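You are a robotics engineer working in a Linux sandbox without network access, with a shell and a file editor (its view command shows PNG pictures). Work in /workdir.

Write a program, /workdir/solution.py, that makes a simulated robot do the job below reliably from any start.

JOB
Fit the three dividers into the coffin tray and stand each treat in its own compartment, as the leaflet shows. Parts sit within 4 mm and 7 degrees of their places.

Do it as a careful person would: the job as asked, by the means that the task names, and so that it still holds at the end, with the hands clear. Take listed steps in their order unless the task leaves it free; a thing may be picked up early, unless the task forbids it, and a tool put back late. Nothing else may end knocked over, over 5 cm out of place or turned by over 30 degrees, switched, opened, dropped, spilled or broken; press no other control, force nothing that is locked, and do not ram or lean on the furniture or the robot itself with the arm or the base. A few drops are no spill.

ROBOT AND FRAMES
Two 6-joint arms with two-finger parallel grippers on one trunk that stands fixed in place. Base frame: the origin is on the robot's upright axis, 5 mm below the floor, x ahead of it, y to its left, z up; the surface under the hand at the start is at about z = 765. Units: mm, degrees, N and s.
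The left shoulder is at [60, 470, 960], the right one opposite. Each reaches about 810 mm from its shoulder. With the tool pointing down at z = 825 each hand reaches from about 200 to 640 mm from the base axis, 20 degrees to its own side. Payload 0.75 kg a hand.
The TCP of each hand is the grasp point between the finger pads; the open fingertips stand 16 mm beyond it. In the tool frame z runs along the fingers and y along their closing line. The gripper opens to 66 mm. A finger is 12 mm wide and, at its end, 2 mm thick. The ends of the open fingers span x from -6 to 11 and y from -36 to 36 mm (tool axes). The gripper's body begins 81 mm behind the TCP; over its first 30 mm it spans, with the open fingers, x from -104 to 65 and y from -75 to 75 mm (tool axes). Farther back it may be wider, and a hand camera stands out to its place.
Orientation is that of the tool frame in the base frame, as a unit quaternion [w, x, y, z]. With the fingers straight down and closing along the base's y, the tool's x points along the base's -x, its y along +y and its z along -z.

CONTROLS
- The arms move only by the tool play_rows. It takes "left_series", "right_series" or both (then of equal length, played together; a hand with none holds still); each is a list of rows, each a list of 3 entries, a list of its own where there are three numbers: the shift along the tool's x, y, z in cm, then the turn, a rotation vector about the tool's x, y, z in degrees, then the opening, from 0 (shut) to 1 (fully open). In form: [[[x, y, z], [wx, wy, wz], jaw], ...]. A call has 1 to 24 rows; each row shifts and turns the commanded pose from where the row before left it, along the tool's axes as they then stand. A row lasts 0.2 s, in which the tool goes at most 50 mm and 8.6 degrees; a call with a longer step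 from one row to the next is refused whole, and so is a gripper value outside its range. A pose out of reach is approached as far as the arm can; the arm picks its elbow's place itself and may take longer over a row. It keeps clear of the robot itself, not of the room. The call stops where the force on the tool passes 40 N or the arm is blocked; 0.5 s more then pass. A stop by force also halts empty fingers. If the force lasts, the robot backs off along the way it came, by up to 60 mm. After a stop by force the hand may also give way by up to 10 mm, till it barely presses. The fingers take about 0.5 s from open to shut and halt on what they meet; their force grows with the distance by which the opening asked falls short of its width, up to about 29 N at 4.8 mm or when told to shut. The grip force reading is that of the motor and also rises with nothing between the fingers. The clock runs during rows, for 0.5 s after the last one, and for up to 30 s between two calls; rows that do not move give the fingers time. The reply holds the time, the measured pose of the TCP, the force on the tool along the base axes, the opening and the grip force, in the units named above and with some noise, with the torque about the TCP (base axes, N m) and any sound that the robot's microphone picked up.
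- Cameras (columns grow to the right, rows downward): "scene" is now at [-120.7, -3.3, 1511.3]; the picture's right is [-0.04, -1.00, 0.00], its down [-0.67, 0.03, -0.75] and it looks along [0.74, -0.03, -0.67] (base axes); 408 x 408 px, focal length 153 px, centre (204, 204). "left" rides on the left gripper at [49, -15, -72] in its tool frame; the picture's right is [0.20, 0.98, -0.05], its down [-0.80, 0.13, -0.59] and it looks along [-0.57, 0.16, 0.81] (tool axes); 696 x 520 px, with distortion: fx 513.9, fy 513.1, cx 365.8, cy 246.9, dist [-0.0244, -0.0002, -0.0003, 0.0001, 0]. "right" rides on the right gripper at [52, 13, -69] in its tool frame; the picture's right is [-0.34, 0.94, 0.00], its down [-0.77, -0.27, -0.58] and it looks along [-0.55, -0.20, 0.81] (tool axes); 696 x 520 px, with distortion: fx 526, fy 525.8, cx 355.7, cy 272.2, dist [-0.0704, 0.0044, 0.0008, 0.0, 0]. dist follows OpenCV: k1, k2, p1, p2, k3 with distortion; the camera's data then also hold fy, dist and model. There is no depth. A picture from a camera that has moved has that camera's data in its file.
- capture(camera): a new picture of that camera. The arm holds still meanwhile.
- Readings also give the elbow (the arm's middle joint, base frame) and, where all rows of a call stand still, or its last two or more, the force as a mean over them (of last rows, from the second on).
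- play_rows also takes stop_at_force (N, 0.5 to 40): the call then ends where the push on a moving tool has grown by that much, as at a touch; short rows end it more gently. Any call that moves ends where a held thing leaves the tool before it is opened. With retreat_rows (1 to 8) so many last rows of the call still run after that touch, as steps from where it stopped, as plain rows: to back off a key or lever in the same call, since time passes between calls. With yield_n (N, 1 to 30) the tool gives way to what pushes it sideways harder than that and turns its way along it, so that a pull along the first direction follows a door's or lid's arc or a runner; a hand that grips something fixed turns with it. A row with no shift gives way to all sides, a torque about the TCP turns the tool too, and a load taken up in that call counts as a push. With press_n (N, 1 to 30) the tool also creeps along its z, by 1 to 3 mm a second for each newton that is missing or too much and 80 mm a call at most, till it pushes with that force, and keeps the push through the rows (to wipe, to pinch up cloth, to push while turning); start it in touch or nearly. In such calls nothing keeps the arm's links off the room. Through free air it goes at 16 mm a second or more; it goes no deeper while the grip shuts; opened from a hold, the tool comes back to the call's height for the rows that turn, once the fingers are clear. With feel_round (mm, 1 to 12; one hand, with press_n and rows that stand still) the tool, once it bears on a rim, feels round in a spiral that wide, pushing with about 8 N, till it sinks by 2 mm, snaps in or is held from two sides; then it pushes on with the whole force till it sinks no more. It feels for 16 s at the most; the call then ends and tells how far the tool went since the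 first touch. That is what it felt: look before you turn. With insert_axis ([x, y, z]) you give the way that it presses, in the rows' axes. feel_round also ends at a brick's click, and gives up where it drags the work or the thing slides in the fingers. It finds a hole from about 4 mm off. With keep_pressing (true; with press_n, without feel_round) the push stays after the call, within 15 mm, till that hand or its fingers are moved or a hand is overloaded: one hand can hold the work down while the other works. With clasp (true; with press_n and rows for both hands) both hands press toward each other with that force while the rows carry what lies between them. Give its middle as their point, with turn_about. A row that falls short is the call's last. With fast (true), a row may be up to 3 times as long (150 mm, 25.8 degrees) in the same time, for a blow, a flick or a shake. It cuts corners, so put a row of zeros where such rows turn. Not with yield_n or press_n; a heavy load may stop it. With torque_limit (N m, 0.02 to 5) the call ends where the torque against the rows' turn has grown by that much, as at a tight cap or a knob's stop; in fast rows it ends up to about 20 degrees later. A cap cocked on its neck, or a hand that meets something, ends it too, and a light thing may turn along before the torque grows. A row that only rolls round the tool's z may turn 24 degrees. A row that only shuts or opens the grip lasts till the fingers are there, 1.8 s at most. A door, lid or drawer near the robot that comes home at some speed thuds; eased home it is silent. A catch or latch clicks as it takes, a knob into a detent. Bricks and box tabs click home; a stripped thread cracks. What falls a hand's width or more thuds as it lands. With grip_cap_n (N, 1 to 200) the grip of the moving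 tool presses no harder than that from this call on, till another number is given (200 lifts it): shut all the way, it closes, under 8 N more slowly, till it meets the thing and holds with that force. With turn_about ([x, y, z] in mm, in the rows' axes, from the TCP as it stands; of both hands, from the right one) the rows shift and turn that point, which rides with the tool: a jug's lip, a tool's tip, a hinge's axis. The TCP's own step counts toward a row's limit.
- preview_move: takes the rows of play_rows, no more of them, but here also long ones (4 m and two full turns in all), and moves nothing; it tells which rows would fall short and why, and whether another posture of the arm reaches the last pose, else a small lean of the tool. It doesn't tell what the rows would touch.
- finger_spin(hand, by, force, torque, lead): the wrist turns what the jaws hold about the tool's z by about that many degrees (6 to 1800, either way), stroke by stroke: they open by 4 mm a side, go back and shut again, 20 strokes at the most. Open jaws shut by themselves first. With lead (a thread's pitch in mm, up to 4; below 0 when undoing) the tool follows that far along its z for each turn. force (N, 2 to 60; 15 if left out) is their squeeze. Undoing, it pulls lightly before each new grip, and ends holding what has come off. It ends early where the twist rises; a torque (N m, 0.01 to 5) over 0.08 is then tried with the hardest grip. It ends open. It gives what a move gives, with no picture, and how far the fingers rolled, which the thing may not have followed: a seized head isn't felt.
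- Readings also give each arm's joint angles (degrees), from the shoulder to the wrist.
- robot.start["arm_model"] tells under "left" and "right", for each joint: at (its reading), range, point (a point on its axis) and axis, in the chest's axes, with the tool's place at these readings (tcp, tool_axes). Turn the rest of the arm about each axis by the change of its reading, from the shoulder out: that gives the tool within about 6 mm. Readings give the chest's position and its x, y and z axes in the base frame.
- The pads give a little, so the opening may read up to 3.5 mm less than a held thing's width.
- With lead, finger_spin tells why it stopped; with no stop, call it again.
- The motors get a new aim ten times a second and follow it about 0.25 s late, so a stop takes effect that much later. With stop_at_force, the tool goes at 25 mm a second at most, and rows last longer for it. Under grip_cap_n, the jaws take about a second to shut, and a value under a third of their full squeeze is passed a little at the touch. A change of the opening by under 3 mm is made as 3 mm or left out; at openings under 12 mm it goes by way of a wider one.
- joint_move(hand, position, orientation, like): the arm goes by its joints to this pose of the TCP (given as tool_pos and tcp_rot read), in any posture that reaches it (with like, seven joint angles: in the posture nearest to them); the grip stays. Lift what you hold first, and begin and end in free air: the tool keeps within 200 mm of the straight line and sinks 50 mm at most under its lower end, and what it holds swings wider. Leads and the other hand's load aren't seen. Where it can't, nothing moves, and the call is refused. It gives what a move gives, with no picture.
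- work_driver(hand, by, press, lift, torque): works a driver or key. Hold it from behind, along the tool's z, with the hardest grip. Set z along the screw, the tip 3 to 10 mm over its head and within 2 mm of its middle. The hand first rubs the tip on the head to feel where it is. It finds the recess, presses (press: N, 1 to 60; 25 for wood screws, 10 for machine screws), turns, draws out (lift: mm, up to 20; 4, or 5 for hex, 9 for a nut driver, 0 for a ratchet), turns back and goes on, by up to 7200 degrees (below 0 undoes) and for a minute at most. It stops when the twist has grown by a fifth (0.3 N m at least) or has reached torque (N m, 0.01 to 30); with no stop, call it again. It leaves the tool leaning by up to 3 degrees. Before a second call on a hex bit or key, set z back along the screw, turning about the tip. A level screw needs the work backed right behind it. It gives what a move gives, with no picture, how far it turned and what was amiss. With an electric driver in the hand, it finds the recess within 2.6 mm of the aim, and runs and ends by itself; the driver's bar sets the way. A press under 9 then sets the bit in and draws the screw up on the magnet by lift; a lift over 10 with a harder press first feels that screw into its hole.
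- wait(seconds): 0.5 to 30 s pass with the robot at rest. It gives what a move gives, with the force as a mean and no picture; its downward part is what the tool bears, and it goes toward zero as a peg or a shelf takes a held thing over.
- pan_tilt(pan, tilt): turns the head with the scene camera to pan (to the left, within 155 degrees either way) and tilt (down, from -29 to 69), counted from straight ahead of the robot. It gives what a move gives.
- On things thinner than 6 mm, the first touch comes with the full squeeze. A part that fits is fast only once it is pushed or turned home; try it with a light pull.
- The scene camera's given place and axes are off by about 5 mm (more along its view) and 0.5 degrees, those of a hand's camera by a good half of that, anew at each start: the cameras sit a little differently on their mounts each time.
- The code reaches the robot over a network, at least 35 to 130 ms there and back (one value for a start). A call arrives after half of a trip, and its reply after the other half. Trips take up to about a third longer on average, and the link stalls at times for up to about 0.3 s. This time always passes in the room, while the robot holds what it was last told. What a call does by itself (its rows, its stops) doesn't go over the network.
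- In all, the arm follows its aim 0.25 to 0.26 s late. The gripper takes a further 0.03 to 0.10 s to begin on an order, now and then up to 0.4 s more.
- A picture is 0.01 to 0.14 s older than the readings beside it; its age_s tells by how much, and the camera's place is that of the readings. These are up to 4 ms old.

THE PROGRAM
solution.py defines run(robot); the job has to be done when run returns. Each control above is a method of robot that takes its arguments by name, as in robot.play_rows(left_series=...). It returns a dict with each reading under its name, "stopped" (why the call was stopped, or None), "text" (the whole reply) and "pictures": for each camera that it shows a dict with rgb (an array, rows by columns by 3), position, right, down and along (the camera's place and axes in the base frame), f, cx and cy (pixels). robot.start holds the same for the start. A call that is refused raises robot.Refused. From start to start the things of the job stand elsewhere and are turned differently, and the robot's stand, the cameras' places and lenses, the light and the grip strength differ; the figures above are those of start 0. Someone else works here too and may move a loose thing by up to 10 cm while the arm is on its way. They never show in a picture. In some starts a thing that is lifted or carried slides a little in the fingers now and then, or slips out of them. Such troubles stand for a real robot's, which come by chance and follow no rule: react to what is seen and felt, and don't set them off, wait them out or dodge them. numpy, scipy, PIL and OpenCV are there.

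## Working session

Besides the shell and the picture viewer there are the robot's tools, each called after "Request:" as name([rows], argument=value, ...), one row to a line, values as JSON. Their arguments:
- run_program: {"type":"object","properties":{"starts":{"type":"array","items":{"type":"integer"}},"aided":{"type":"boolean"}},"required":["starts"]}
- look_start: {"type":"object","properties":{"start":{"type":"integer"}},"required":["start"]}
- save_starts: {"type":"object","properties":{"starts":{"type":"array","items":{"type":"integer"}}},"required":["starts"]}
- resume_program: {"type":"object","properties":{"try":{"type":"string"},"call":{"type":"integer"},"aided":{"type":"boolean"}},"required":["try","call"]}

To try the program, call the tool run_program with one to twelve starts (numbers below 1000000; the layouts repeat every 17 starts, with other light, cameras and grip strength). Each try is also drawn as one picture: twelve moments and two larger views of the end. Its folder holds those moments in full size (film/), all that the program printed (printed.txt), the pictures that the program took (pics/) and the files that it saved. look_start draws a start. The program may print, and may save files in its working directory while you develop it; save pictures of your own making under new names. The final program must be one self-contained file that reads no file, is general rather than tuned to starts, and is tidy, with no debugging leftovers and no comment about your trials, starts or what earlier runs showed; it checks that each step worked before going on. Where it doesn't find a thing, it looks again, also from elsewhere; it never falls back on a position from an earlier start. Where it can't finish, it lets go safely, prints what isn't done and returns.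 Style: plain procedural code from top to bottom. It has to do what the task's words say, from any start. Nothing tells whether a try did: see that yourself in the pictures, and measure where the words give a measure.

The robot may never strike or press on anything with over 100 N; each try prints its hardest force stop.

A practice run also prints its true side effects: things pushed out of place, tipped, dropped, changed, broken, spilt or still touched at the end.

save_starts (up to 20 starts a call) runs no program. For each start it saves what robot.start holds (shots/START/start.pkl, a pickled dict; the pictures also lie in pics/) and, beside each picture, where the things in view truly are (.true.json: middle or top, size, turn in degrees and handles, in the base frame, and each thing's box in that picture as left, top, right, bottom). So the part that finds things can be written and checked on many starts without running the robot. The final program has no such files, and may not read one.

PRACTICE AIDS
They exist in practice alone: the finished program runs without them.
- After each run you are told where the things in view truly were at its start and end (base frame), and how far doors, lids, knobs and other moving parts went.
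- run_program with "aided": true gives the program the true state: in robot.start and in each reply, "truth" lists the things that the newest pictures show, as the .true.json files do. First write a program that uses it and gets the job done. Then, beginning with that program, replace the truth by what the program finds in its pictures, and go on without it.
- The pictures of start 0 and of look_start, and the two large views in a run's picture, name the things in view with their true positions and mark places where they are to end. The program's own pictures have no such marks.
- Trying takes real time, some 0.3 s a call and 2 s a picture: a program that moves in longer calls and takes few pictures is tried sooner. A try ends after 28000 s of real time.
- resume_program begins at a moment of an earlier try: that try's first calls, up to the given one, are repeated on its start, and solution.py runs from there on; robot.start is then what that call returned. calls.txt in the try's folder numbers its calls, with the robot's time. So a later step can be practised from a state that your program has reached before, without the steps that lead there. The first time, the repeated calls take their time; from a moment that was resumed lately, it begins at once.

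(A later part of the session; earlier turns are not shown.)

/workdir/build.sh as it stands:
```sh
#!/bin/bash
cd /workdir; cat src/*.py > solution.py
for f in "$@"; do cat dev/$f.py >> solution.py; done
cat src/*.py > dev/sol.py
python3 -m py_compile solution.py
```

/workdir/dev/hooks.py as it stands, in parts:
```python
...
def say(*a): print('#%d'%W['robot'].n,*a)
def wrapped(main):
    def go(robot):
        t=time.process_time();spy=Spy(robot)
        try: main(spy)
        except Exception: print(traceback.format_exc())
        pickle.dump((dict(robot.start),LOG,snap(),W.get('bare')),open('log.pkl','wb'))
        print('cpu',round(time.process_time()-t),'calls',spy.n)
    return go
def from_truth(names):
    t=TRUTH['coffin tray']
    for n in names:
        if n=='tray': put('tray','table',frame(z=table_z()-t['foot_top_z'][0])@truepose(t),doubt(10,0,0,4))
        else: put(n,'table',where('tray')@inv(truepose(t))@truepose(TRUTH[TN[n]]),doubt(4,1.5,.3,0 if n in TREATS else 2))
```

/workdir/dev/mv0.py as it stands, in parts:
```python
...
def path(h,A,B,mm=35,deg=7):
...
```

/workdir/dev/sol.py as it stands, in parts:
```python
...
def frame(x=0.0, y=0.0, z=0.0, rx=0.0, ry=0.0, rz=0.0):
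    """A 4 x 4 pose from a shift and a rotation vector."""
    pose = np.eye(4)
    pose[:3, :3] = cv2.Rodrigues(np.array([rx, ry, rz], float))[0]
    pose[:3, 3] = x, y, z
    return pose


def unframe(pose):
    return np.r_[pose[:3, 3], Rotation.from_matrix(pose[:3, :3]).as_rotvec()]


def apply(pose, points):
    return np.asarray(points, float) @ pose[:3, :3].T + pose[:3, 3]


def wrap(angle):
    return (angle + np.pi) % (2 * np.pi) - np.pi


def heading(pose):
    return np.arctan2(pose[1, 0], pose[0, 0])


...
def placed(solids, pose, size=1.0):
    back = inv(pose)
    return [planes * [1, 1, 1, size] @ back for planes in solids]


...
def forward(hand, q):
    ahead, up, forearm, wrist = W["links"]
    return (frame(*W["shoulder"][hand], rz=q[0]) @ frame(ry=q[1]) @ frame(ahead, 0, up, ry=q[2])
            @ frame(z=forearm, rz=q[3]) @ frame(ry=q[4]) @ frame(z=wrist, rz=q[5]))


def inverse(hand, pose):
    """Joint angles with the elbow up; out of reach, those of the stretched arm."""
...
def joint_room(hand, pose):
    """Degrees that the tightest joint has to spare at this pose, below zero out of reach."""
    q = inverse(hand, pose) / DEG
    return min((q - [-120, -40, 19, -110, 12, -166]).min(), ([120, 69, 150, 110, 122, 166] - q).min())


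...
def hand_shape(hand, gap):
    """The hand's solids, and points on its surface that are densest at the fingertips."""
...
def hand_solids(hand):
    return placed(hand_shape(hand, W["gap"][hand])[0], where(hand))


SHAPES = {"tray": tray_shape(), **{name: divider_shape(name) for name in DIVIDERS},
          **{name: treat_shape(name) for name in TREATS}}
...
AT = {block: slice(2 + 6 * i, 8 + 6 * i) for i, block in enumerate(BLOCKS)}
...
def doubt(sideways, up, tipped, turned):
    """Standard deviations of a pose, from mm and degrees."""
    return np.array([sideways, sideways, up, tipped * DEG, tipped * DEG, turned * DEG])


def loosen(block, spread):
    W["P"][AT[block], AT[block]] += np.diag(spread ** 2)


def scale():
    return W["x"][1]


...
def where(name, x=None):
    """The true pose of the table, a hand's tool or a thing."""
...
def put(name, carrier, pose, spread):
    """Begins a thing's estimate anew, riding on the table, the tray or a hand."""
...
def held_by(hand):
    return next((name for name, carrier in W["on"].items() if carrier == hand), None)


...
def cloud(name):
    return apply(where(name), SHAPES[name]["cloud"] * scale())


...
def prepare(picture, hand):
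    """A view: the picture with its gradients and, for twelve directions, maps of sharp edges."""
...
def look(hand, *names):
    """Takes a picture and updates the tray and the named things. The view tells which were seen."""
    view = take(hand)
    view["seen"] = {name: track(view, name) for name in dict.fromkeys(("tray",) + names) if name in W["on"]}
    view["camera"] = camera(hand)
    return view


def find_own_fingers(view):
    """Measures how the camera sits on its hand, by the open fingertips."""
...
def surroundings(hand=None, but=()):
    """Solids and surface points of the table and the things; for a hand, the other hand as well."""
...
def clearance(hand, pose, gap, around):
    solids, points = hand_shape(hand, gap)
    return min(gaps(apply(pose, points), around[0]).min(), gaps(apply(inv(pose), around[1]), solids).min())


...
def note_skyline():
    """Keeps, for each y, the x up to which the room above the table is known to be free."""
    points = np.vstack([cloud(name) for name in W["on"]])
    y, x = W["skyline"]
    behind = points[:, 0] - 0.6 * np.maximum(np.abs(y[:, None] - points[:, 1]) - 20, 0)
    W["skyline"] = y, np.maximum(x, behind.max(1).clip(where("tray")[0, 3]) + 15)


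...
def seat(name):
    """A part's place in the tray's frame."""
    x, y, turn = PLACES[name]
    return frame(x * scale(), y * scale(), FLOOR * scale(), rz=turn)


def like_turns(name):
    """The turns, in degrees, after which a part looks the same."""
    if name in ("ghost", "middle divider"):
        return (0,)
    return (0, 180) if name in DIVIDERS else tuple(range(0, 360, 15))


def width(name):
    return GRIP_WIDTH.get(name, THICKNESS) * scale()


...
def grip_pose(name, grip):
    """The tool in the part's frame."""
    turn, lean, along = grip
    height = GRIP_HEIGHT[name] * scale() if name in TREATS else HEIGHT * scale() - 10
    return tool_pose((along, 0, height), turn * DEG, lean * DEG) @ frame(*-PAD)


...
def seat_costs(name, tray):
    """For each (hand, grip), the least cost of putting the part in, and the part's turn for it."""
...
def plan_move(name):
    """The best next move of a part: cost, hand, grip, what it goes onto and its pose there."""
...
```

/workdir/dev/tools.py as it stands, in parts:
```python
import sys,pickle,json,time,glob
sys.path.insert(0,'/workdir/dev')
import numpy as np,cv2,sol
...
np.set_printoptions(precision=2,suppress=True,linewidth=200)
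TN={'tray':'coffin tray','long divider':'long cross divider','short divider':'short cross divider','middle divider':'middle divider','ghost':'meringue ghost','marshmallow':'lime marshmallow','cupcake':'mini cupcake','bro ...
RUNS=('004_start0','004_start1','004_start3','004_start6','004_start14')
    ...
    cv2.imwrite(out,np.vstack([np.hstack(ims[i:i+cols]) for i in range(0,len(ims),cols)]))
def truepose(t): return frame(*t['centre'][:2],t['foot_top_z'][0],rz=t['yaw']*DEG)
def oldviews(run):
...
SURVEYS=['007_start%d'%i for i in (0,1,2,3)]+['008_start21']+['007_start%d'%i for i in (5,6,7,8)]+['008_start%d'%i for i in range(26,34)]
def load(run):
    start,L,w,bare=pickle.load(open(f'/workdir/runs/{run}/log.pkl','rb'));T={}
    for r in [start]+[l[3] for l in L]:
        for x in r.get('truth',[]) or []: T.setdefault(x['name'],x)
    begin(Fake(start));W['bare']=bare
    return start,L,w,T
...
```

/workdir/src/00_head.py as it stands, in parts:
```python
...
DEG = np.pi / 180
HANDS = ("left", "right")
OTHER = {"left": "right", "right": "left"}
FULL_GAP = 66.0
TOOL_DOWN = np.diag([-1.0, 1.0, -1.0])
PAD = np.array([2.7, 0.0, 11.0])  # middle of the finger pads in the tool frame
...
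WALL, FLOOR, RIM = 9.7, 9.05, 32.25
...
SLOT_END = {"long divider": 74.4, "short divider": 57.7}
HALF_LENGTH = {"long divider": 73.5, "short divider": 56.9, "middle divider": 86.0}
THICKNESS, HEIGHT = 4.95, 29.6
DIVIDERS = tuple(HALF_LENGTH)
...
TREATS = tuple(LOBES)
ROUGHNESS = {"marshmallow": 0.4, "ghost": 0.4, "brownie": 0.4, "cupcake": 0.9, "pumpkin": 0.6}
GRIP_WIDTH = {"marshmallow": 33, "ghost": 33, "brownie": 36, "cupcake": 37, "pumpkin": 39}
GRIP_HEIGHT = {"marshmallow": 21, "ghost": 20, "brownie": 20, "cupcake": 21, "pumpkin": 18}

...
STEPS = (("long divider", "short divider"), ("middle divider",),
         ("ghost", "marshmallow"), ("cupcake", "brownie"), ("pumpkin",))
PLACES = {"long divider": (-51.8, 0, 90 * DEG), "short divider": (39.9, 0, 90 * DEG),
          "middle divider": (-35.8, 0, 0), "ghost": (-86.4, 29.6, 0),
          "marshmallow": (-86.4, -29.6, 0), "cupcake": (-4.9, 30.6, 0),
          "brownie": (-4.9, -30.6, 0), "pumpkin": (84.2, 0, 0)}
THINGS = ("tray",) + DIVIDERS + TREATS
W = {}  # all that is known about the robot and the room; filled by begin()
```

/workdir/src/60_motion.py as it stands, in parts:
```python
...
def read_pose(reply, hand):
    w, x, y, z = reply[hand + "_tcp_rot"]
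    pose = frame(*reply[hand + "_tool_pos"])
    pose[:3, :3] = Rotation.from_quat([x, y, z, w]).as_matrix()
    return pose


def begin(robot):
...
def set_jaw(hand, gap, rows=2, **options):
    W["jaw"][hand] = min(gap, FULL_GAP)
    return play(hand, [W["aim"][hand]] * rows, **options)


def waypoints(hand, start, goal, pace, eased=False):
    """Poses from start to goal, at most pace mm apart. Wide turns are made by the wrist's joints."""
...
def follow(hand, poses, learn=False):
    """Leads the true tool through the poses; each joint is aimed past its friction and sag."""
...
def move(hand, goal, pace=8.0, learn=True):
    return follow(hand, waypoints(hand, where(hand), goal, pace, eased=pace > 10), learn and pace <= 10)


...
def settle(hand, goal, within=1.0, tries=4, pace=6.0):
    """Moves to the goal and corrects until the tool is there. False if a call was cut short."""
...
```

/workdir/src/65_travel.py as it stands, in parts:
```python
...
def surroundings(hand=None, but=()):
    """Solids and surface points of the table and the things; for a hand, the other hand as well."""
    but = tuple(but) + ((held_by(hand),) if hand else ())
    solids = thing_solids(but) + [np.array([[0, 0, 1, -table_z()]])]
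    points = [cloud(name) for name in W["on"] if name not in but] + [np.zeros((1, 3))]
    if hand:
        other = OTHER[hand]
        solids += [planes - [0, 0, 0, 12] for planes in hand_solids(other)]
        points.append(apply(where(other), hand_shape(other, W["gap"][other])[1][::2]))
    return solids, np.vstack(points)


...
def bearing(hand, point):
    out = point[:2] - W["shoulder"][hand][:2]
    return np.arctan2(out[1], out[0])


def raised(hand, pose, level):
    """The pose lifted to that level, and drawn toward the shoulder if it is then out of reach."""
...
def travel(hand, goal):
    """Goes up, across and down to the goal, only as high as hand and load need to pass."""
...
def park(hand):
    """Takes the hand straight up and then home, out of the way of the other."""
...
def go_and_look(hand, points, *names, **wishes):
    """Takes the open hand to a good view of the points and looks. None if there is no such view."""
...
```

```bash
cd /workdir && cat > /tmp/d.py <<'E'
import sys;sys.path.insert(0,'/workdir/dev')
from tools import *
for run in [SURVEYS[i] for i in (2,4,12,13,14,16)]:
    start,L,w,T=load(run);t=T['coffin tray'];W['x'][:2]=t['foot_top_z'][0],t['size'][0]/269
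    for n in THINGS: put(n,'table',truepose(T[TN[n]]),doubt(0,0,0,0))
    note_skyline();T0=where('tray')
    for n in DIVIDERS: put(n,'tray',T0@seat(n),doubt(0,0,0,0))
    for n in ('ghost','cupcake'):
      s=run[9:]+' '+n[:3]
      for d,a in ((0,0),(42,-50),(42,-25),(42,0),(42,25),(42,50)):
        put('tray','table',frame(-d*np.cos(a*DEG),d*np.sin(a*DEG))@T0,doubt(0,0,0,0))
        c=seat_costs(n,where('tray'));c={k:v for k,v in c.items() if v[1]==0}
        if not c: s+=' | none';continue
        k=min(c,key=c.get);P=where('tray')@seat(n)@grip_pose(n,k[1])
        s+=' | %.1f %s t%d l%d r%.0f f%.1f'%(c[k][0],k[0][0],*k[1][:2],joint_room(k[0],P),clearance(k[0],P,width(n)+7,surroundings(but=[n])))
      print(s)
E
python3 /tmp/d.py
```

```text
2 gho | 3.8 l t75 l25 r7 f2.5 | 4.3 l t75 l25 r5 f2.5 | 2.2 l t75 l20 r8 f4.1 | 1.2 l t75 l20 r13 f4.1 | 0.9 l t75 l20 r15 f4.1 | 0.9 l t75 l20 r16 f4.1
2 cup | 2.7 r t90 l35 r8 f3.9 | 0.6 r t90 l30 r16 f6.2 | 0.6 r t90 l30 r15 f6.2 | 0.9 r t90 l30 r13 f6.2 | 1.7 r t90 l30 r9 f6.2 | 3.2 r t90 l35 r6 f3.9
21 gho | none | 7.5 r t90 l40 r5 f0.4 | 7.9 r t90 l40 r4 f0.4 | none | 5.8 l t75 l30 r5 f1.4 | 5.5 l t75 l30 r6 f1.4
21 cup | 2.5 r t90 l35 r7 f4.5 | 0.5 r t90 l30 r16 f6.8 | 0.6 r t90 l30 r16 f6.8 | 0.8 r t90 l30 r14 f6.8 | 1.5 r t90 l30 r9 f6.8 | 2.7 r t90 l35 r6 f4.5
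29 gho | 5.8 l t90 l35 r7 f1.1 | 5.9 l t90 l35 r6 f1.1 | 3.6 l t75 l25 r7 f2.8 | 2.5 l t75 l20 r6 f4.4 | 1.8 l t75 l20 r9 f4.4 | 1.8 l t75 l20 r9 f4.4
29 cup | none | 3.9 r t105 l25 r3 f3.8 | 4.4 r t105 l25 r2 f3.8 | 4.1 l t90 l35 r3 f4.1 | 2.8 l t90 l35 r7 f4.1 | 2.5 l t90 l35 r8 f4.1
30 gho | 0.8 l t75 l20 r18 f4.1 | 0.8 l t75 l20 r17 f4.1 | 0.7 l t75 l20 r21 f4.1 | 0.6 l t270 l0 r14 f4.7 | 0.4 l t270 l0 r16 f4.7 | 0.4 l t270 l0 r16 f4.7
30 cup | 8.7 l t75 l35 r2 f0.2 | 1.9 r t90 l30 r8 f6.1 | 2.2 r t90 l35 r10 f3.8 | 2.9 l t75 l25 r7 f3.5 | 2.0 l t75 l20 r7 f5.2 | 1.7 l t75 l20 r8 f5.2
31 gho | 4.1 l t75 l25 r6 f2.5 | 4.4 l t75 l25 r5 f2.5 | 2.3 l t75 l20 r7 f4.1 | 1.3 l t75 l20 r12 f4.1 | 1.0 l t75 l20 r15 f4.1 | 0.9 l t75 l20 r15 f4.1
31 cup | 9.5 r t105 l35 r1 f0.1 | 1.9 r t90 l30 r8 f6.1 | 2.1 r t90 l30 r7 f6.1 | 3.0 r t90 l35 r7 f3.9 | 5.0 r t90 l40 r4 f2.6 | 8.8 l t75 l35 r3 f0.1
33 gho | 1.5 l t75 l20 r10 f4.2 | 1.6 l t75 l20 r10 f4.2 | 0.9 l t75 l20 r15 f4.2 | 0.7 l t75 l20 r19 f4.2 | 0.6 l t75 l20 r21 f4.2 | 0.6 l t75 l20 r21 f4.2
33 cup | 3.0 l t90 l35 r5 f4.5 | 1.2 r t105 l20 r11 f4.8 | 1.4 r t105 l25 r12 f4.0 | 1.3 l t90 l30 r11 f6.7 | 0.8 l t90 l30 r14 f6.7 | 0.7 l t90 l30 r15 f6.7
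```

```bash
cd /workdir && python3 - <<'E'
p='src/00_head.py';s=open(p).read()
s=s.replace('GRIP_HEIGHT = {"marshmallow": 21, "ghost": 20, "brownie": 20, "cupcake": 21, "pumpkin": 18}','GRIP_HEIGHT = {"marshmallow": 24, "ghost": 29, "brownie": 21, "cupcake": 23, "pumpkin": 18}').replace('"ghost": 33, "brownie": 36','"ghost": 30, "brownie": 36');open(p,'w').write(s)
p='src/65_travel.py';s=open(p).read()
s=s.replace('''        solids += [planes - [0, 0, 0, 12] for planes in hand_solids(other)]
        points.append(apply(where(other), hand_shape(other, W["gap"][other])[1][::2]))
''','''        parts, skin = hand_shape(other, W["gap"][other])
        for sunk in (0, 40) if held_by(other) else (0,):
            pose = frame(z=-sunk) @ where(other)
            solids += [planes - [0, 0, 0, 12] for planes in placed(parts, pose)]
            points.append(apply(pose, skin[::2]))
''');open(p,'w').write(s)
E
cat > src/80_job.py <<'E'


# ---------------------------------------------------------------- handling

def holding(hand):
    """Whether the fingers are still as far apart as their load is wide."""
    name = held_by(hand)
    return name is not None and 0.3 * width(name) < W["gap"][hand] < width(name) + 8


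def pick(hand, name, grip):
    def target():
        return where(name) @ grip_pose(name, grip)

    travel(hand, frame(z=22) @ target() @ frame(z=-40))
    set_jaw(hand, FULL_GAP)
    if not look(hand, name)["seen"][name]:
        say("pick: not seen", name)
        return False
    move(hand, frame(z=8) @ target() @ frame(z=-24))
    if not look(hand, name)["seen"][name]:
        say("pick: not seen 2", name)
    set_jaw(hand, width(name) + 16)
    ok = settle(hand, target(), 1.5, 3)
    e0 = unframe(inv(target()) @ where(hand))[:3]
    set_jaw(hand, 0, rows=4, grip_cap_n=3.5 if name in TREATS else 200)
    in_hand = inv(where(hand)) @ where(name)
    pad = apply(inv(in_hand), PAD)
    if name in DIVIDERS:
        normal = in_hand[:3, 1] * np.sign(in_hand[1, 1])
        in_hand = frame(*PAD, *np.cross(normal, [0, 1, 0])) @ frame(*-PAD) @ in_hand
        in_hand[1, 3] -= apply(in_hand, pad * [1, 0, 1])[1]
        spread = np.array([3, 0.3, 1.5, 0.8 * DEG, 1.5 * DEG, 0.6 * DEG])
    else:
        in_hand[1, 3] -= apply(in_hand, pad * [0, 0, 1])[1]
        spread = doubt(1, 1, 1.5, 0)
    put(name, hand, where(hand) @ in_hand, spread)
    say("picked", name, hand, grip, "err", e0, "gap", W["gap"][hand], "of", round(width(name), 1))
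    move(hand, raised(hand, where(hand), where(hand)[2, 3] + 25))
    return holding(hand)


def tool_for(hand, goal):
    """The tool pose that brings the hand's load to the goal."""
    return goal @ inv(where(held_by(hand))) @ where(hand)


def watch(name):
    return [look(hand, name)["seen"][name] for hand in HANDS]


def end_heights(name):
    """How far a divider's two lower corners are above the tray's floor."""
    half = HALF_LENGTH[name] * scale()
    return apply(inv(where("tray")) @ where(name), [[-half, 0, 0], [half, 0, 0]])[:, 2] - FLOOR * scale()


def jostled(name):
    loosen("tray", doubt(1.5, 0, 0, 0.7))
    loosen(name, np.array([1.5, 0.1, 1.5, 0.5 * DEG, 2.5 * DEG, 0.3 * DEG]))


def insert(hand, name, pose):
    def at(up, aside=0.0, roll=0.0):
        return tool_for(hand, where("tray") @ pose @ frame(0, aside, up, rx=roll))

    def rel():
        u = unframe(inv(where("tray") @ pose) @ where(name)); u[3:] /= DEG
        return u

    cross = name in SLOT_END
    mouth = (RIM - FLOOR if cross else HEIGHT) * scale()
    roll, sweep = (6 * DEG, 2.0) if cross else (0, 0)
    for _ in range(3):
        settle(hand, at(mouth + 5, sweep, roll), 1.0)
        s = watch(name)
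        settle(hand, at(mouth + 3, sweep, roll), 1.0)
        say("hover", s, rel())
        down, across = at(mouth - 4, sweep, roll), at(mouth - 7, -sweep, roll)
        follow(hand, waypoints(hand, where(hand), down, 2) + waypoints(hand, down, across, 0.5))
        jostled(name)
        s = watch(name)
        say("swept", s, rel(), end_heights(name), round(mouth, 1))
        if end_heights(name).max() < mouth - 1.5:
            break
    else:
        return False
    for up in (mouth - 12, -3, -5):
        move(hand, at(up), 2.5, learn=False)
        jostled(name)
        s = watch(name)
        say("down", s, rel(), end_heights(name))
        if end_heights(name).max() < 1:
            break
    return True


def set_down(hand, name, onto, pose):
    def at(up):
        return tool_for(hand, frame(z=up) @ where(onto) @ pose)

    travel(hand, raised(hand, at(0), at(42)[2, 3]))
    if not holding(hand):
        return False
    points = np.vstack([cloud(name), apply(where(onto) @ pose, SHAPES[name]["cloud"] * scale())])
    v = go_and_look(OTHER[hand], points, name, lean=20 * DEG)
    v2 = look(hand, name)
    say("carried", v and v["seen"], v2["seen"], "in hand", W["x"][AT[name]] * [1, 1, 1, 57, 57, 57])
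    if name in DIVIDERS and onto == "tray":
        if not insert(hand, name, pose):
            return False
    else:
        settle(hand, at(30), 2, 2)
        settle(hand, at(5), 1.5, 2)
        s = watch(name)
        settle(hand, at(3), 1.0)
        move(hand, at(-1.5), 1.5, learn=False)
        say("lowered", s, unframe(inv(where(onto) @ pose) @ where(name)) * [1, 1, 1, 57, 57, 57])
    set_jaw(hand, W["gap"][hand] + (8 if name in TREATS else 14), rows=3)
    now = inv(where(onto)) @ where(name)
    put(name, onto, where(onto) @ frame(*now[:2, 3], pose[2, 3], rz=heading(now)), doubt(1.5, 1.5, 1, 0 if name in TREATS else 1))
    move(hand, frame(z=25) @ where(hand) @ frame(z=-15), 5)
    move(hand, frame(z=10) @ where(hand) @ frame(z=-30))
    set_jaw(hand, FULL_GAP)
    s = watch(name)
    say("released", s, unframe(inv(where(onto) @ pose) @ where(name)) * [1, 1, 1, 57, 57, 57])
    return True


def bring(name):
    for _ in range(3):
        plan = plan_move(name)
        if plan is None:
            return False
        cost, hand, grip, onto, pose = plan
        park(OTHER[hand])
        if not (pick(hand, name, grip) and set_down(hand, name, onto, pose)):
            return False
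        if onto == "tray":
            return True
    return False
E
cat >> dev/hooks.py <<'E'
def verdict():
    W['robot'].capture(camera='scene')
    t=TRUTH['coffin tray'];s=t['size'][0]/269;o=[];good=True
    for n in THINGS[1:]:
        x=TRUTH[TN[n]];r=inv(truepose(t))@truepose(x);p=PLACES[n]
        e=r[:3,3]-np.array([p[0],p[1],FLOOR])*s
        a=min(abs(wrap(heading(r)-p[2]-k*DEG)) for k in like_turns(n))/DEG if len(like_turns(n))<3 else 0
        o.append('%s %.1f/%d/%d'%(n[:3],norm(e),a,x['tilt']));good&=bool(norm(e)<4 and a<7 and x['tilt']<7)
    print('VERDICT','OK' if good else 'FAIL',' '.join(o))
E
cat > dev/aided.py <<'E'
def aided(robot):
    begin(robot)
    ok=[find_own_fingers(prepare(robot.start['pictures'][h],h)) for h in HANDS]
    for h in HANDS: park(h)
    robot.pan_tilt(pan=0,tilt=50)
    robot.capture(camera='scene')
    from_truth(['tray']);note_skyline()
    x0=where('tray')[0,3]
    global bare_room
    bare_room=lambda p:p[:,0]-max(x0-190,230)
    for h in HANDS:
        go_and_look(h,cloud('tray'),'tray');park(h)
    from_truth(THINGS[1:]);note_skyline()
    for h in HANDS:
        for group in (DIVIDERS,TREATS):
            pts=np.vstack([cloud(n) for n in group]);c=pts.mean(0)
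            if (c[1]>where('tray')[1,3])!=(h=='left'): continue
            for turn in (-30,30):
                v=go_and_look(h,pts[::4],*group,azimuth=bearing(h,c)+turn*DEG)
                if not all(v['seen'][n] for n in group): say(v['seen'])
        park(h)
    for n in sum(STEPS,()):
        if not bring(n): say('FAILED',n);break
    for h in HANDS: park(h)
    verdict()
run=wrapped(aided)
E
./build.sh hooks aided
```

```text
(no output)
```

Request:
run_program(starts=[0], aided=true)

```text
start 0: the program ran to its end; ended at 206 s after 140 calls; force stops 0; side effects: coffin short is still touched; picture: runs/009_start0/film.png
truly, at the start (base frame, mm): coffin tray middle [409.0, 60.0, 782.0], turned -84.0 degrees; long cross divider middle [399.0, 330.0, 786.0], turned 151.0 degrees; short cross divider middle [440.0, 403.0, 786.0], turned 151.0 degrees; middle divider middle [420.0, 366.0, 786.0], turned 151.0 degrees; meringue ghost middle [365.0, -226.0, 798.0], turned -66.0 degrees; lime marshmallow middle [371.0, -160.0, 791.0], turned -81.0 degrees; mini cupcake middle [508.0, -235.0, 797.0], turned 86.0 degrees; cobweb brownie middle [416.0, -225.0, 788.0], turned -94.0 degrees; pumpkin cake middle [494.0, -142.0, 793.0], turned 84.0 degrees; white serving slab middle [425.0, -205.0, 769.0], turned -83.0 degrees; divider holder middle [420.0, 366.0, 772.0], turned -119.0 degrees; sweets board leaflet middle [681.0, -83.0, 892.0], turned -89.0 degrees
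truly, at the end (base frame, mm): coffin tray middle [410.0, 57.0, 782.0], turned -84.0 degrees; long cross divider middle [405.0, 108.0, 789.0], turned 6.0 degrees; short cross divider middle [252.0, 470.0, 989.0], turned 180.0 degrees; middle divider middle [419.0, 366.0, 786.0], turned 151.0 degrees; meringue ghost middle [365.0, -226.0, 798.0], turned -66.0 degrees; lime marshmallow middle [371.0, -160.0, 791.0], turned -81.0 degrees; mini cupcake middle [508.0, -235.0, 797.0], turned 86.0 degrees; cobweb brownie middle [416.0, -225.0, 788.0], turned -94.0 degrees; pumpkin cake middle [494.0, -142.0, 793.0], turned 84.0 degrees; divider holder middle [419.0, 366.0, 772.0], turned -119.0 degrees; pizza box lid middle [491.0, 657.0, 804.0], turned to -0.0 degrees (shut 0.0, open 125.0); pizza box middle [474.0, 656.0, 785.0], turned 92.0 degrees; white serving slab middle [425.0, -205.0, 769.0], turned -83.0 degrees; flask cap middle [708.0, 391.0, 986.0], turned 79.0 degrees
truly, parts that move: pizza box lid turns from 0 (shut) to 125 (open) degrees: -0 at the start, -0 to -0 on the way, -0 at the end; straw box flap turns from 0 (shut) to 88 (open) degrees: 0 at the start, 0 to 0 on the way, 0 at the end
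#35 picked long divider left (180, 0, -16) err [-0.8 -0.5  0. ] gap 3.8 of 4.9
#43 carried {'tray': True, 'long divider': True} {'tray': True, 'long divider': True} in hand [-0.1  0.   0.3  0.3 -0.2 -0.2]
#49 hover [True, True] [ 0.4  1.7 25.9  5.8  0.1  0.2]
#52 swept [True, True] [ 1.6  0.5 19.6  6.2 -2.8 -0. ] [16.1 23.2] 23.1
#58 hover [True, True] [-0.4  2.4 26.9  6.1  0.2  0.2]
#61 swept [True, True] [ 1.2  0.5 19.3  6.1 -2.8 -0.1] [15.7 22.9] 23.1
#68 hover [True, True] [-0.6  3.9 24.8  6.3  0.1 -0. ]
#71 swept [True, True] [ 0.6  0.5 18.2  6.2 -1.6 -0. ] [16.1 20.2] 23.1
#74 down [True, True] [-0.7  0.6 11.2 -0.4  0.2 -0.1] [11.4 10.9]
#77 down [True, True] [ 0.1 -0.  -0.2  0.2  0.1  0.1] [-0.2 -0.3]
#83 released [True, True] [-0.1 -0.3 -0.1  0.   0.3  0.4]
#95 picked short divider left (180, 10, -16) err [-0.5 -1.  -0.6] gap 3.8 of 4.9
#102 carried {'tray': True, 'short divider': True} {'tray': True, 'short divider': True} in hand [ 1.  -0.   1.1  0.1 -0.5  0.2]
#111 hover [True, True] [-0.4  2.5 26.   6.3 -0.1  0.9]
#114 swept [True, True] [-3.9  0.3 22.8  6.2  1.3 -0.6] [24.1 21.5] 23.1
#121 hover [True, True] [-0.1  2.8 25.7  6.4  0.1  0.1]
#124 swept [True, True] [-3.6 -0.4 23.1  6.2  1.  -0.6] [24.1 22.1] 23.1
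#134 hover [True, True] [-2.3  2.5 26.8  6.1  0.6 -0.2]
#137 swept [True, True] [-1.2  1.6 23.6  6.8 -0.   0.3] [23.6 23.6] 23.1
#137 FAILED short divider
VERDICT FAIL lon 0.7/0/0 sho 517.0/6/10 mid 273.7/125/0 mar 299.8/0/0 gho 377.7/18/0 bro 286.1/0/0 cup 307.7/0/0 pum 137.6/0/0
cpu 9 calls 140
```

```bash
cd /workdir && cat > /tmp/e.py <<'E'
import sys;sys.path.insert(0,'/workdir/dev')
from tools import *
def jac(h,q):
    P=forward(h,q);J=[]
    for e in np.eye(6)*1e-5:
        Q=forward(h,q+e);J.append(np.r_[(Q-P)[:3,3]/1000,Rotation.from_matrix(Q[:3,:3]@P[:3,:3].T).as_rotvec()]/1e-5)
    return np.array(J).T
def series(run):
    start,L,w,T=load(run);aim={h:read_pose(start,h) for h in HANDS};out=[]
    for n,k,a,r,_ in L:
        if k!='play_rows': continue
        h='left' if 'left_series' in a else 'right'
        for row in a[h+'_series']: aim[h]=aim[h]@frame(*(np.array(row[0])*10),*(np.array(row[1])*DEG))
        if r['stopped'] or 'out of reach' in r['text']: aim[h]=read_pose(r,h);continue
        q=inverse(h,read_pose(r,h));out.append((n,h,q,(inverse(h,aim[h])-q)/DEG,jac(h,q).T@np.r_[r[h+'_ft_force'],r[h+'_torque']],np.array(r[h+'_ft_force'])))
    return out
if __name__=='__main__':
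  S=series('009_start0')
  for h in HANDS:
    E=np.array([s[3] for s in S if s[1]==h]);Tq=np.array([s[4] for s in S if s[1]==h])
    for j in range(6):
        c=np.polyfit(E[:,j],Tq[:,j],1);print(h,j,'Nm/deg %.2f off %.2f res %.2f corr %.2f'%(c[0],c[1],np.std(Tq[:,j]-np.polyval(c,E[:,j])),np.corrcoef(E[:,j],Tq[:,j])[0,1]),np.percentile(E[:,j],[5,50,95]))
  for s in S:
    if 103<=s[0]<=124 and s[1]=='left': print(s[0],s[2]/DEG,s[3],s[5])
E
python3 /tmp/e.py
```

```text
left 0 Nm/deg -0.34 off 0.01 res 0.32 corr -0.35 [-0.47  0.07  0.56]
left 1 Nm/deg -0.33 off -0.02 res 0.81 corr -0.26 [-1.52 -0.1   0.46]
left 2 Nm/deg -1.52 off 0.62 res 1.08 corr -0.68 [-0.87  0.26  1.26]
left 3 Nm/deg -0.04 off -0.00 res 0.13 corr -0.17 [-0.28  0.24  1.77]
left 4 Nm/deg 0.28 off 0.22 res 0.99 corr 0.12 [-0.92 -0.28  0.31]
left 5 Nm/deg -0.06 off -0.02 res 0.05 corr -0.52 [-1.23 -0.28  0.47]
right 0 Nm/deg -0.05 off 0.05 res 0.23 corr -0.04 [-0.1   0.24  0.47]
right 1 Nm/deg 0.42 off 0.13 res 0.26 corr 0.23 [-0.22  0.1   0.27]
right 2 Nm/deg -1.22 off 0.25 res 1.21 corr -0.28 [-0.54 -0.09  0.42]
right 3 Nm/deg -0.21 off -0.03 res 0.09 corr -0.83 [-0.97 -0.08  0.59]
right 4 Nm/deg -1.49 off 0.00 res 0.67 corr -0.56 [-0.62 -0.33  0.28]
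right 5 Nm/deg -0.05 off -0.00 res 0.04 corr -0.55 [-0.82 -0.    0.85]
103 [-53.62  47.87  60.09  10.25  61.01 -59.81] [ 0.48 -1.45  0.77 -0.04 -0.6   0.32] [ 5.  -5.5 -2.3]
104 [-53.59  47.73  60.25  10.18  60.9  -59.76] [ 0.05 -1.51  0.77 -0.29 -0.63  0.36] [ 5.1 -7.6 -2. ]
105 [-53.61  47.61  60.36   9.53  60.86 -59.53] [-0.05 -1.53  0.74  0.07 -0.67  0.21] [ 4.3 -5.5 -3.2]
106 [-53.64  47.62  60.16  10.44  61.03 -60.36] [ 0.05 -1.61  0.79  0.13 -0.91 -0.2 ] [ 3.8 -4.3 -2.6]
109 [-53.54  47.53  60.32   9.4   60.37 -59.55] [ 0.37 -0.57  0.87  0.1  -0.61  0.35] [ 0.  -1.1  0.5]
110 [-53.47  47.59  60.28  10.33  61.07 -59.1 ] [ 0.09  0.08  1.    0.38 -0.6  -0.07] [ 0.6 -2.   1. ]
111 [-53.5   47.61  60.56   9.36  60.32 -60.32] [-0.17 -0.36  0.82  0.18 -0.65 -0.42] [0.9 0.1 0.8]
112 [-53.45  47.3   61.87  10.41  58.61 -59.43] [ 0.56 -1.17  1.49  0.1  -0.89 -0.15] [ 0.3 -2.9  1.5]
115 [-53.48  47.56  59.75   9.32  61.3  -59.34] [-0.07  0.04  0.09  0.06 -0.55  0.28] [-5.4  6.9  0.8]
116 [-53.49  47.53  59.85   9.37  61.08 -59.39] [-0.09 -0.9   1.33  0.24 -0.88 -0.66] [ 3.1 -4.4  0.4]
117 [-53.64  47.47  60.62   9.48  60.65 -59.56] [ 0.08 -0.59  0.73 -0.12 -0.5  -0.19] [ 3.  -1.4 -0.9]
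118 [-53.7   47.6   59.62   9.59  61.55 -59.53] [ 0.62 -0.07  0.44 -0.32 -0.89  0.41] [-5.3  6.2  0.9]
121 [-53.5   47.54  60.75   9.21  60.05 -59.48] [ 0.55 -0.09  0.74 -0.11 -0.22  0.07] [ 2.2 -2.9  1.4]
122 [-53.43  47.24  61.98  10.37  58.71 -59.39] [ 0.7  -1.09  1.36 -0.25 -0.7   0.  ] [ 5.2 -7.8  1.5]
```

```bash
cd /workdir && cat dev/plot.py | head -20; cat > /tmp/f.py <<'E'
import sys;sys.path.insert(0,'/tmp');from e import *
run=sys.argv[1]
S=[s for s in series(run) if s[1]==sys.argv[2]]
im=np.full((6*150,1500,3),255,'u1')
for j in range(6):
    y0=j*150+75;cv2.line(im,(0,y0),(1500,y0),(200,200,200));cv2.line(im,(0,y0+75),(1500,y0+75),(0,0,0))
    for i in range(1,len(S)):
        d=(S[i][2][j]-S[i-1][2][j])/DEG;big=np.abs(S[i][2]-S[i-1][2]).max()>8*DEG
        x=int(i*1500/len(S))
        if big: cv2.line(im,(x-4,y0-75),(x-4,y0+75),(200,200,200))
        c=(0,0,255) if d>.1 else (255,0,0) if d<-.1 else (150,150,150)
        cv2.circle(im,(x,int(y0-S[i][3][j]*38)),2 if abs(d)<.5 else 3 if abs(d)<1.5 else 5,c,-1)
cv2.imwrite('/workdir/v/a.png',im)
E
python3 /tmp/f.py 009_start0 left
```

```text
def plot(series,w=270,h=220):
    im=np.full((h,w,3),255,'u1');lo=np.nanmin([np.nanmin(s) for s in series]);hi=np.nanmax([np.nanmax(s) for s in series])+1e-9
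    y=lambda v:int(h-12-(v-lo)/(hi-lo)*(h-24))
    if lo<0<hi: cv2.line(im,(0,y(0)),(w,y(0)),(200,200,200))
    for s,c in zip(series,[(255,0,0),(0,0,255),(0,150,0)]):
        p=[(int(5+i*(w-10)/len(s)),y(v)) for i,v in enumerate(s) if np.isfinite(v)];cv2.polylines(im,[np.array(p)],False,c,1,cv2.LINE_AA)
        for q in p: cv2.circle(im,q,2,c,-1)
    cv2.putText(im,'%.2f'%hi,(w-50,12),0,.4,0);cv2.putText(im,'%.2f'%lo,(w-50,h-4),0,.4,0);im[:,0]=0;im[0]=0;return im
```

View /workdir/v/a.png

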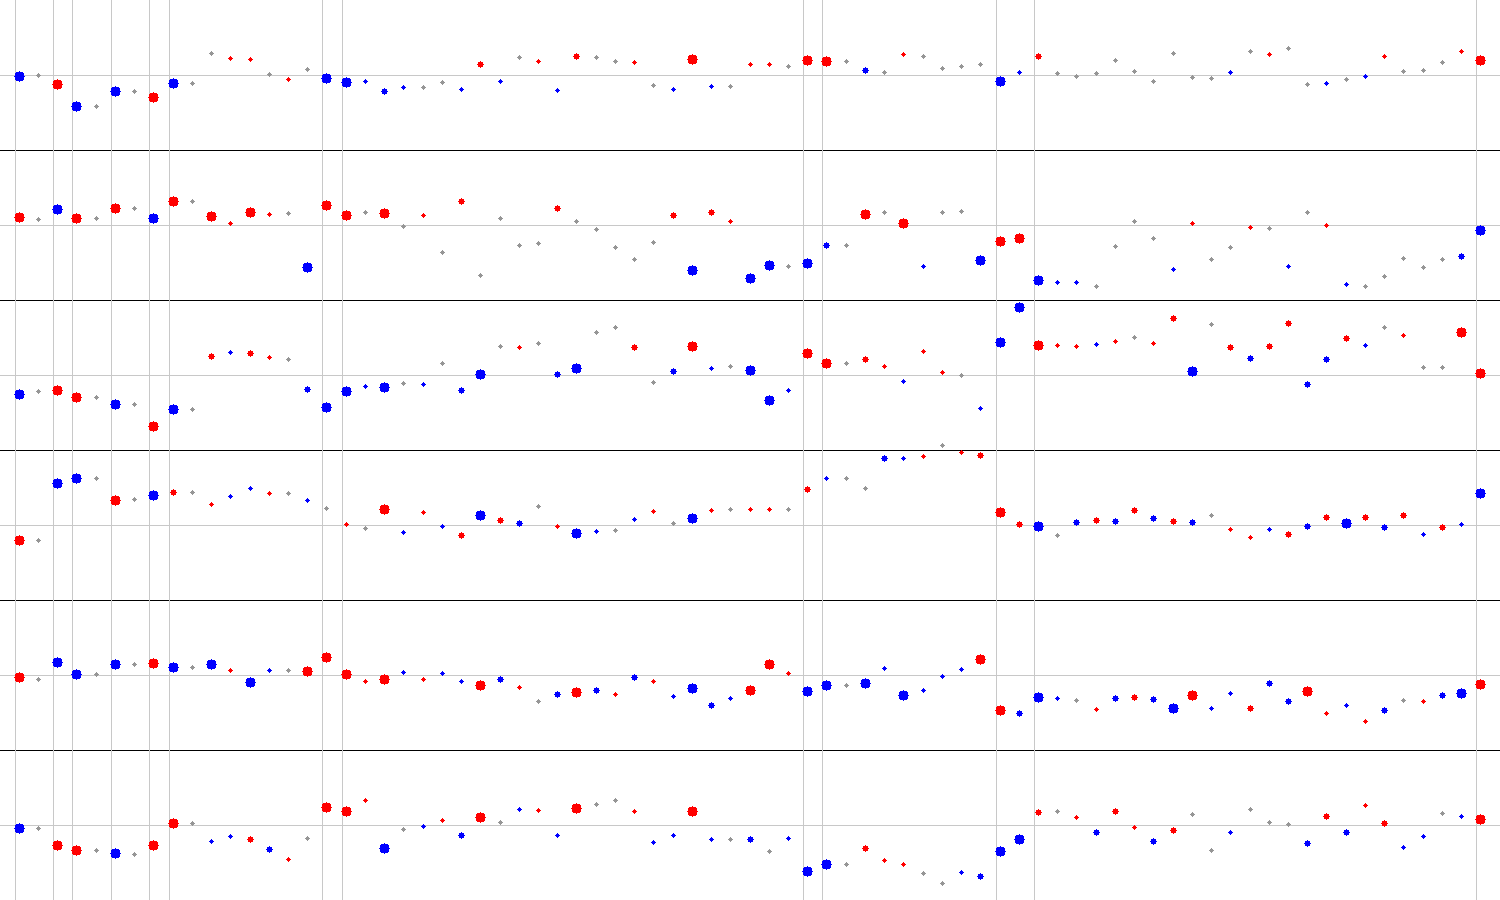

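```bash
cd /workdir && cat > /tmp/g.py <<'E'
import sys;sys.path.insert(0,'/tmp');from e import *
S=[s for s in series('009_start0') if s[1]=='left']
E=np.array([s[3] for s in S]);Tq=np.array([s[4] for s in S]);Q=np.array([s[2] for s in S])
dE,dT,dQ=np.diff(E,axis=0),np.diff(Tq,axis=0),np.diff(Q,axis=0)/DEG;sm=(np.abs(dQ).max(1)<4)
for j in range(6):
    c=np.linalg.lstsq(dT[sm],dE[sm,j],rcond=None)[0];print(j,c,'sd',dE[sm,j].std().round(2),'res',(dE[sm,j]-dT[sm]@c).std().round(2))
# parked posture over many runs: offset as function of rows played
for run in SURVEYS[:5]+['009_start0']:
    for s in series(run):
        if abs(s[2][0])<.05 and abs(s[2][1]+.48)<.05 and s[1]=='left': print(run,s[0],s[3],s[4])
E
python3 /tmp/g.py
```

```text
0 [-0.52  0.17 -0.15  1.25  0.11 -3.59] sd 0.35 res 0.23
1 [ 0.89 -0.72  0.49 -2.09 -0.2   1.97] sd 0.74 res 0.32
2 [-0.13  0.02 -0.39  0.18  0.23 -1.68] sd 0.56 res 0.23
3 [ 0.44 -0.2   0.33 -1.21 -0.48 -0.03] sd 0.27 res 0.23
4 [ 0.03  0.1  -0.11  0.43  0.09  0.26] sd 0.26 res 0.24
5 [-0.2   0.31 -0.56  0.17  0.69 -4.03] sd 0.4 res 0.27
007_start0 1 [-0.73 -0.4  -0.36  0.99  0.73 -0.92] [-0.31 -0.14 -1.19 -0.3  -0.61 -0.03]
007_start0 17 [-0.23  0.36 -1.12  1.12  0.53 -0.21] [-0.15  0.36  1.6  -0.22  0.69 -0.07]
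007_start1 1 [-0.95 -0.29 -0.08  1.18  0.22 -1.39] [-0.22 -0.3  -1.4  -0.28 -0.56 -0.05]
007_start1 18 [-0.78  0.43 -1.06  1.4   0.33 -1.16] [-0.19  0.18  1.05 -0.25  0.47 -0.06]
007_start2 1 [-0.19 -0.75  0.18 -0.84  0.44  0.13] [ 0.24 -0.17 -1.11  0.23 -0.66  0.02]
007_start2 17 [ 0.84 -0.36 -0.14 -0.96  0.66  0.88] [-0.01 -0.22 -1.26 -0.13 -0.66 -0.07]
007_start3 1 [-0.13 -0.2   0.09 -0.14  0.27 -0.18] [ 0.1  -0.14 -1.24  0.12 -0.71  0.04]
007_start3 17 [ 0.47 -0.12 -0.48 -0.57  0.35  0.59] [-0.05  0.17  0.11 -0.1  -0.14 -0.1 ]
008_start21 1 [-1.01 -0.17 -0.06  1.23  0.07 -0.98] [-0.08 -0.18 -1.27 -0.12 -0.66 -0.07]
008_start21 18 [-1.11  0.54 -1.24  1.58  0.21 -1.2 ] [ 0.01  0.26  1.07 -0.04  0.39 -0.05]
009_start0 1 [-0.76 -0.34 -0.32  0.96  0.75 -0.77] [-0.31 -0.2  -1.08 -0.29 -0.5  -0.03]
009_start0 8 [-0.25  0.4  -0.4   1.08  0.34 -0.54] [-0.33 -0.05  0.24 -0.31  0.3  -0.03]
009_start0 19 [-0.59  0.17 -1.36  0.77  0.31 -0.54] [-0.22  0.6   1.34 -0.27  0.28 -0.05]
009_start0 138 [ 0.39 -0.15  0.05  0.82 -0.25  0.15] [-0.27  0.23 -0.03 -0.28 -0.27 -0.05]
```

```bash
cd /workdir && python3 - <<'E'
s=open('/tmp/e.py').read()
s=s.replace("out=[]\n","out=[]\n    for h in HANDS: aim[h][:3,:3]=TOOL_DOWN\n");open('/tmp/e.py','w').write(s)
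E
cat > /tmp/g.py <<'E'
import sys;sys.path.insert(0,'/tmp');from e import *
for run in SURVEYS[:9]+['009_start0']:
    S=series(run);st=W['robot'].start;print(run,st['left_tool_pos'],st['left_tcp_rot'],st['right_tcp_rot'])
    for s in S:
        if abs(s[2][0])<.05 and abs(s[2][1]+.48)<.05 and s[1]=='left': print('   ',s[0],s[3],s[4])
E
python3 /tmp/g.py; python3 /tmp/f.py 009_start0 left
```

```text
007_start0 [322.2, 145.8, 1045.5] [-0.008, 0.002, 1.0, 0.009] [-0.008, -0.003, 1.0, -0.007]
    1 [-0.   -0.92  1.32 -0.09 -1.33 -0.21] [-0.31 -0.14 -1.19 -0.3  -0.61 -0.03]
    17 [ 0.47 -0.16  0.55  0.06 -1.55  0.4 ] [-0.15  0.36  1.6  -0.22  0.69 -0.07]
007_start1 [344.2, 81.3, 1034.4] [-0.007, 0.001, 1.0, 0.01] [-0.009, -0.002, 1.0, -0.007]
    1 [-0.07 -0.58  1.86 -0.03 -2.2  -0.37] [-0.22 -0.3  -1.4  -0.28 -0.56 -0.05]
    18 [ 0.07  0.18  0.85  0.24 -2.13 -0.25] [-0.19  0.18  1.05 -0.25  0.47 -0.06]
007_start2 [300.7, 741.3, 1024.7] [-0.009, -0.002, 1.0, -0.01] [-0.009, -0.003, 1.0, -0.009]
    1 [-1.15 -1.39  1.82  0.37 -1.55 -0.85] [ 0.24 -0.17 -1.11  0.23 -0.66  0.02]
    17 [-0.09 -1.02  1.49  0.19 -1.39  0.05] [-0.01 -0.22 -1.26 -0.13 -0.66 -0.07]
007_start3 [395.5, 603.9, 964.7] [-0.012, -0.001, 1.0, -0.005] [-0.009, 0.0, 1.0, -0.002]
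    1 [-0.74 -1.26  1.7   0.48 -1.64 -0.81] [ 0.1  -0.14 -1.24  0.12 -0.71  0.04]
    17 [-0.13 -1.21  1.15  0.03 -1.56  0.01] [-0.05  0.17  0.11 -0.1  -0.14 -0.1 ]
008_start21 [288.1, 15.6, 1040.3] [-0.005, 0.004, 1.0, 0.01] [-0.008, 0.0, 1.0, -0.006]
    1 [-0.16 -0.89  2.26  0.03 -2.08 -0.35] [-0.08 -0.18 -1.27 -0.12 -0.66 -0.07]
    18 [-0.27 -0.17  1.08  0.4  -1.95 -0.59] [ 0.01  0.26  1.07 -0.04  0.39 -0.05]
007_start5 [274.0, 95.9, 1073.3] [-0.005, 0.001, 1.0, 0.01] [-0.008, -0.004, 1.0, -0.008]
    1 [ 0.62 -0.14  1.49  0.06 -1.8   0.3 ] [-0.05 -0.29 -0.21 -0.11  0.11 -0.06]
    17 [ 0.87  0.32  0.68 -0.18 -2.03  0.64] [ 0.15  0.33  1.03  0.07  0.25 -0.06]
007_start6 [346.0, 69.0, 985.8] [-0.007, 0.003, 1.0, 0.01] [-0.01, -0.002, 1.0, -0.005]
    1 [ 0.54 -0.95  2.11 -0.03 -2.02  0.13] [-0.28 -0.23 -1.19 -0.28 -0.63 -0.05]
    17 [ 0.52 -0.7   1.9   0.14 -1.6   0.32] [-0.03 -0.03 -1.05 -0.13 -0.71 -0.05]
007_start7 [335.2, 111.6, 991.8] [-0.006, 0.001, 1.0, 0.008] [-0.01, -0.002, 1.0, -0.006]
    1 [ 0.4  -0.72  1.48 -0.03 -1.4   0.2 ] [ 0.07 -0.04 -0.87 -0.03 -0.58 -0.09]
    17 [ 0.14 -0.24  0.73  0.36 -1.5   0.17] [-0.28  0.4   1.22 -0.24  0.34 -0.07]
007_start8 [345.9, 64.8, 965.0] [-0.007, 0.003, 1.0, 0.011] [-0.008, 0.0, 1.0, -0.005]
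    1 [ 0.63 -0.88  2.21 -0.06 -2.07  0.45] [-0.27 -0.29 -1.28 -0.35 -0.55 -0.04]
    17 [ 0.59 -0.96  1.47  0.   -1.88  0.51] [ 0.01  0.6   0.7   0.06 -0.16 -0.01]
009_start0 [322.2, 145.8, 1045.5] [-0.008, 0.002, 1.0, 0.009] [-0.008, -0.003, 1.0, -0.007]
    1 [-0.03 -0.86  1.36 -0.12 -1.31 -0.06] [-0.31 -0.2  -1.08 -0.29 -0.5  -0.03]
    8 [ 0.44 -0.1   1.26  0.02 -1.75  0.07] [-0.33 -0.05  0.24 -0.31  0.3  -0.03]
    19 [ 0.12 -0.38  0.32 -0.29 -1.77  0.06] [-0.22  0.6   1.34 -0.27  0.28 -0.05]
    138 [ 1.1  -0.68  1.73 -0.25 -2.34  0.77] [-0.27  0.23 -0.03 -0.28 -0.27 -0.05]
```

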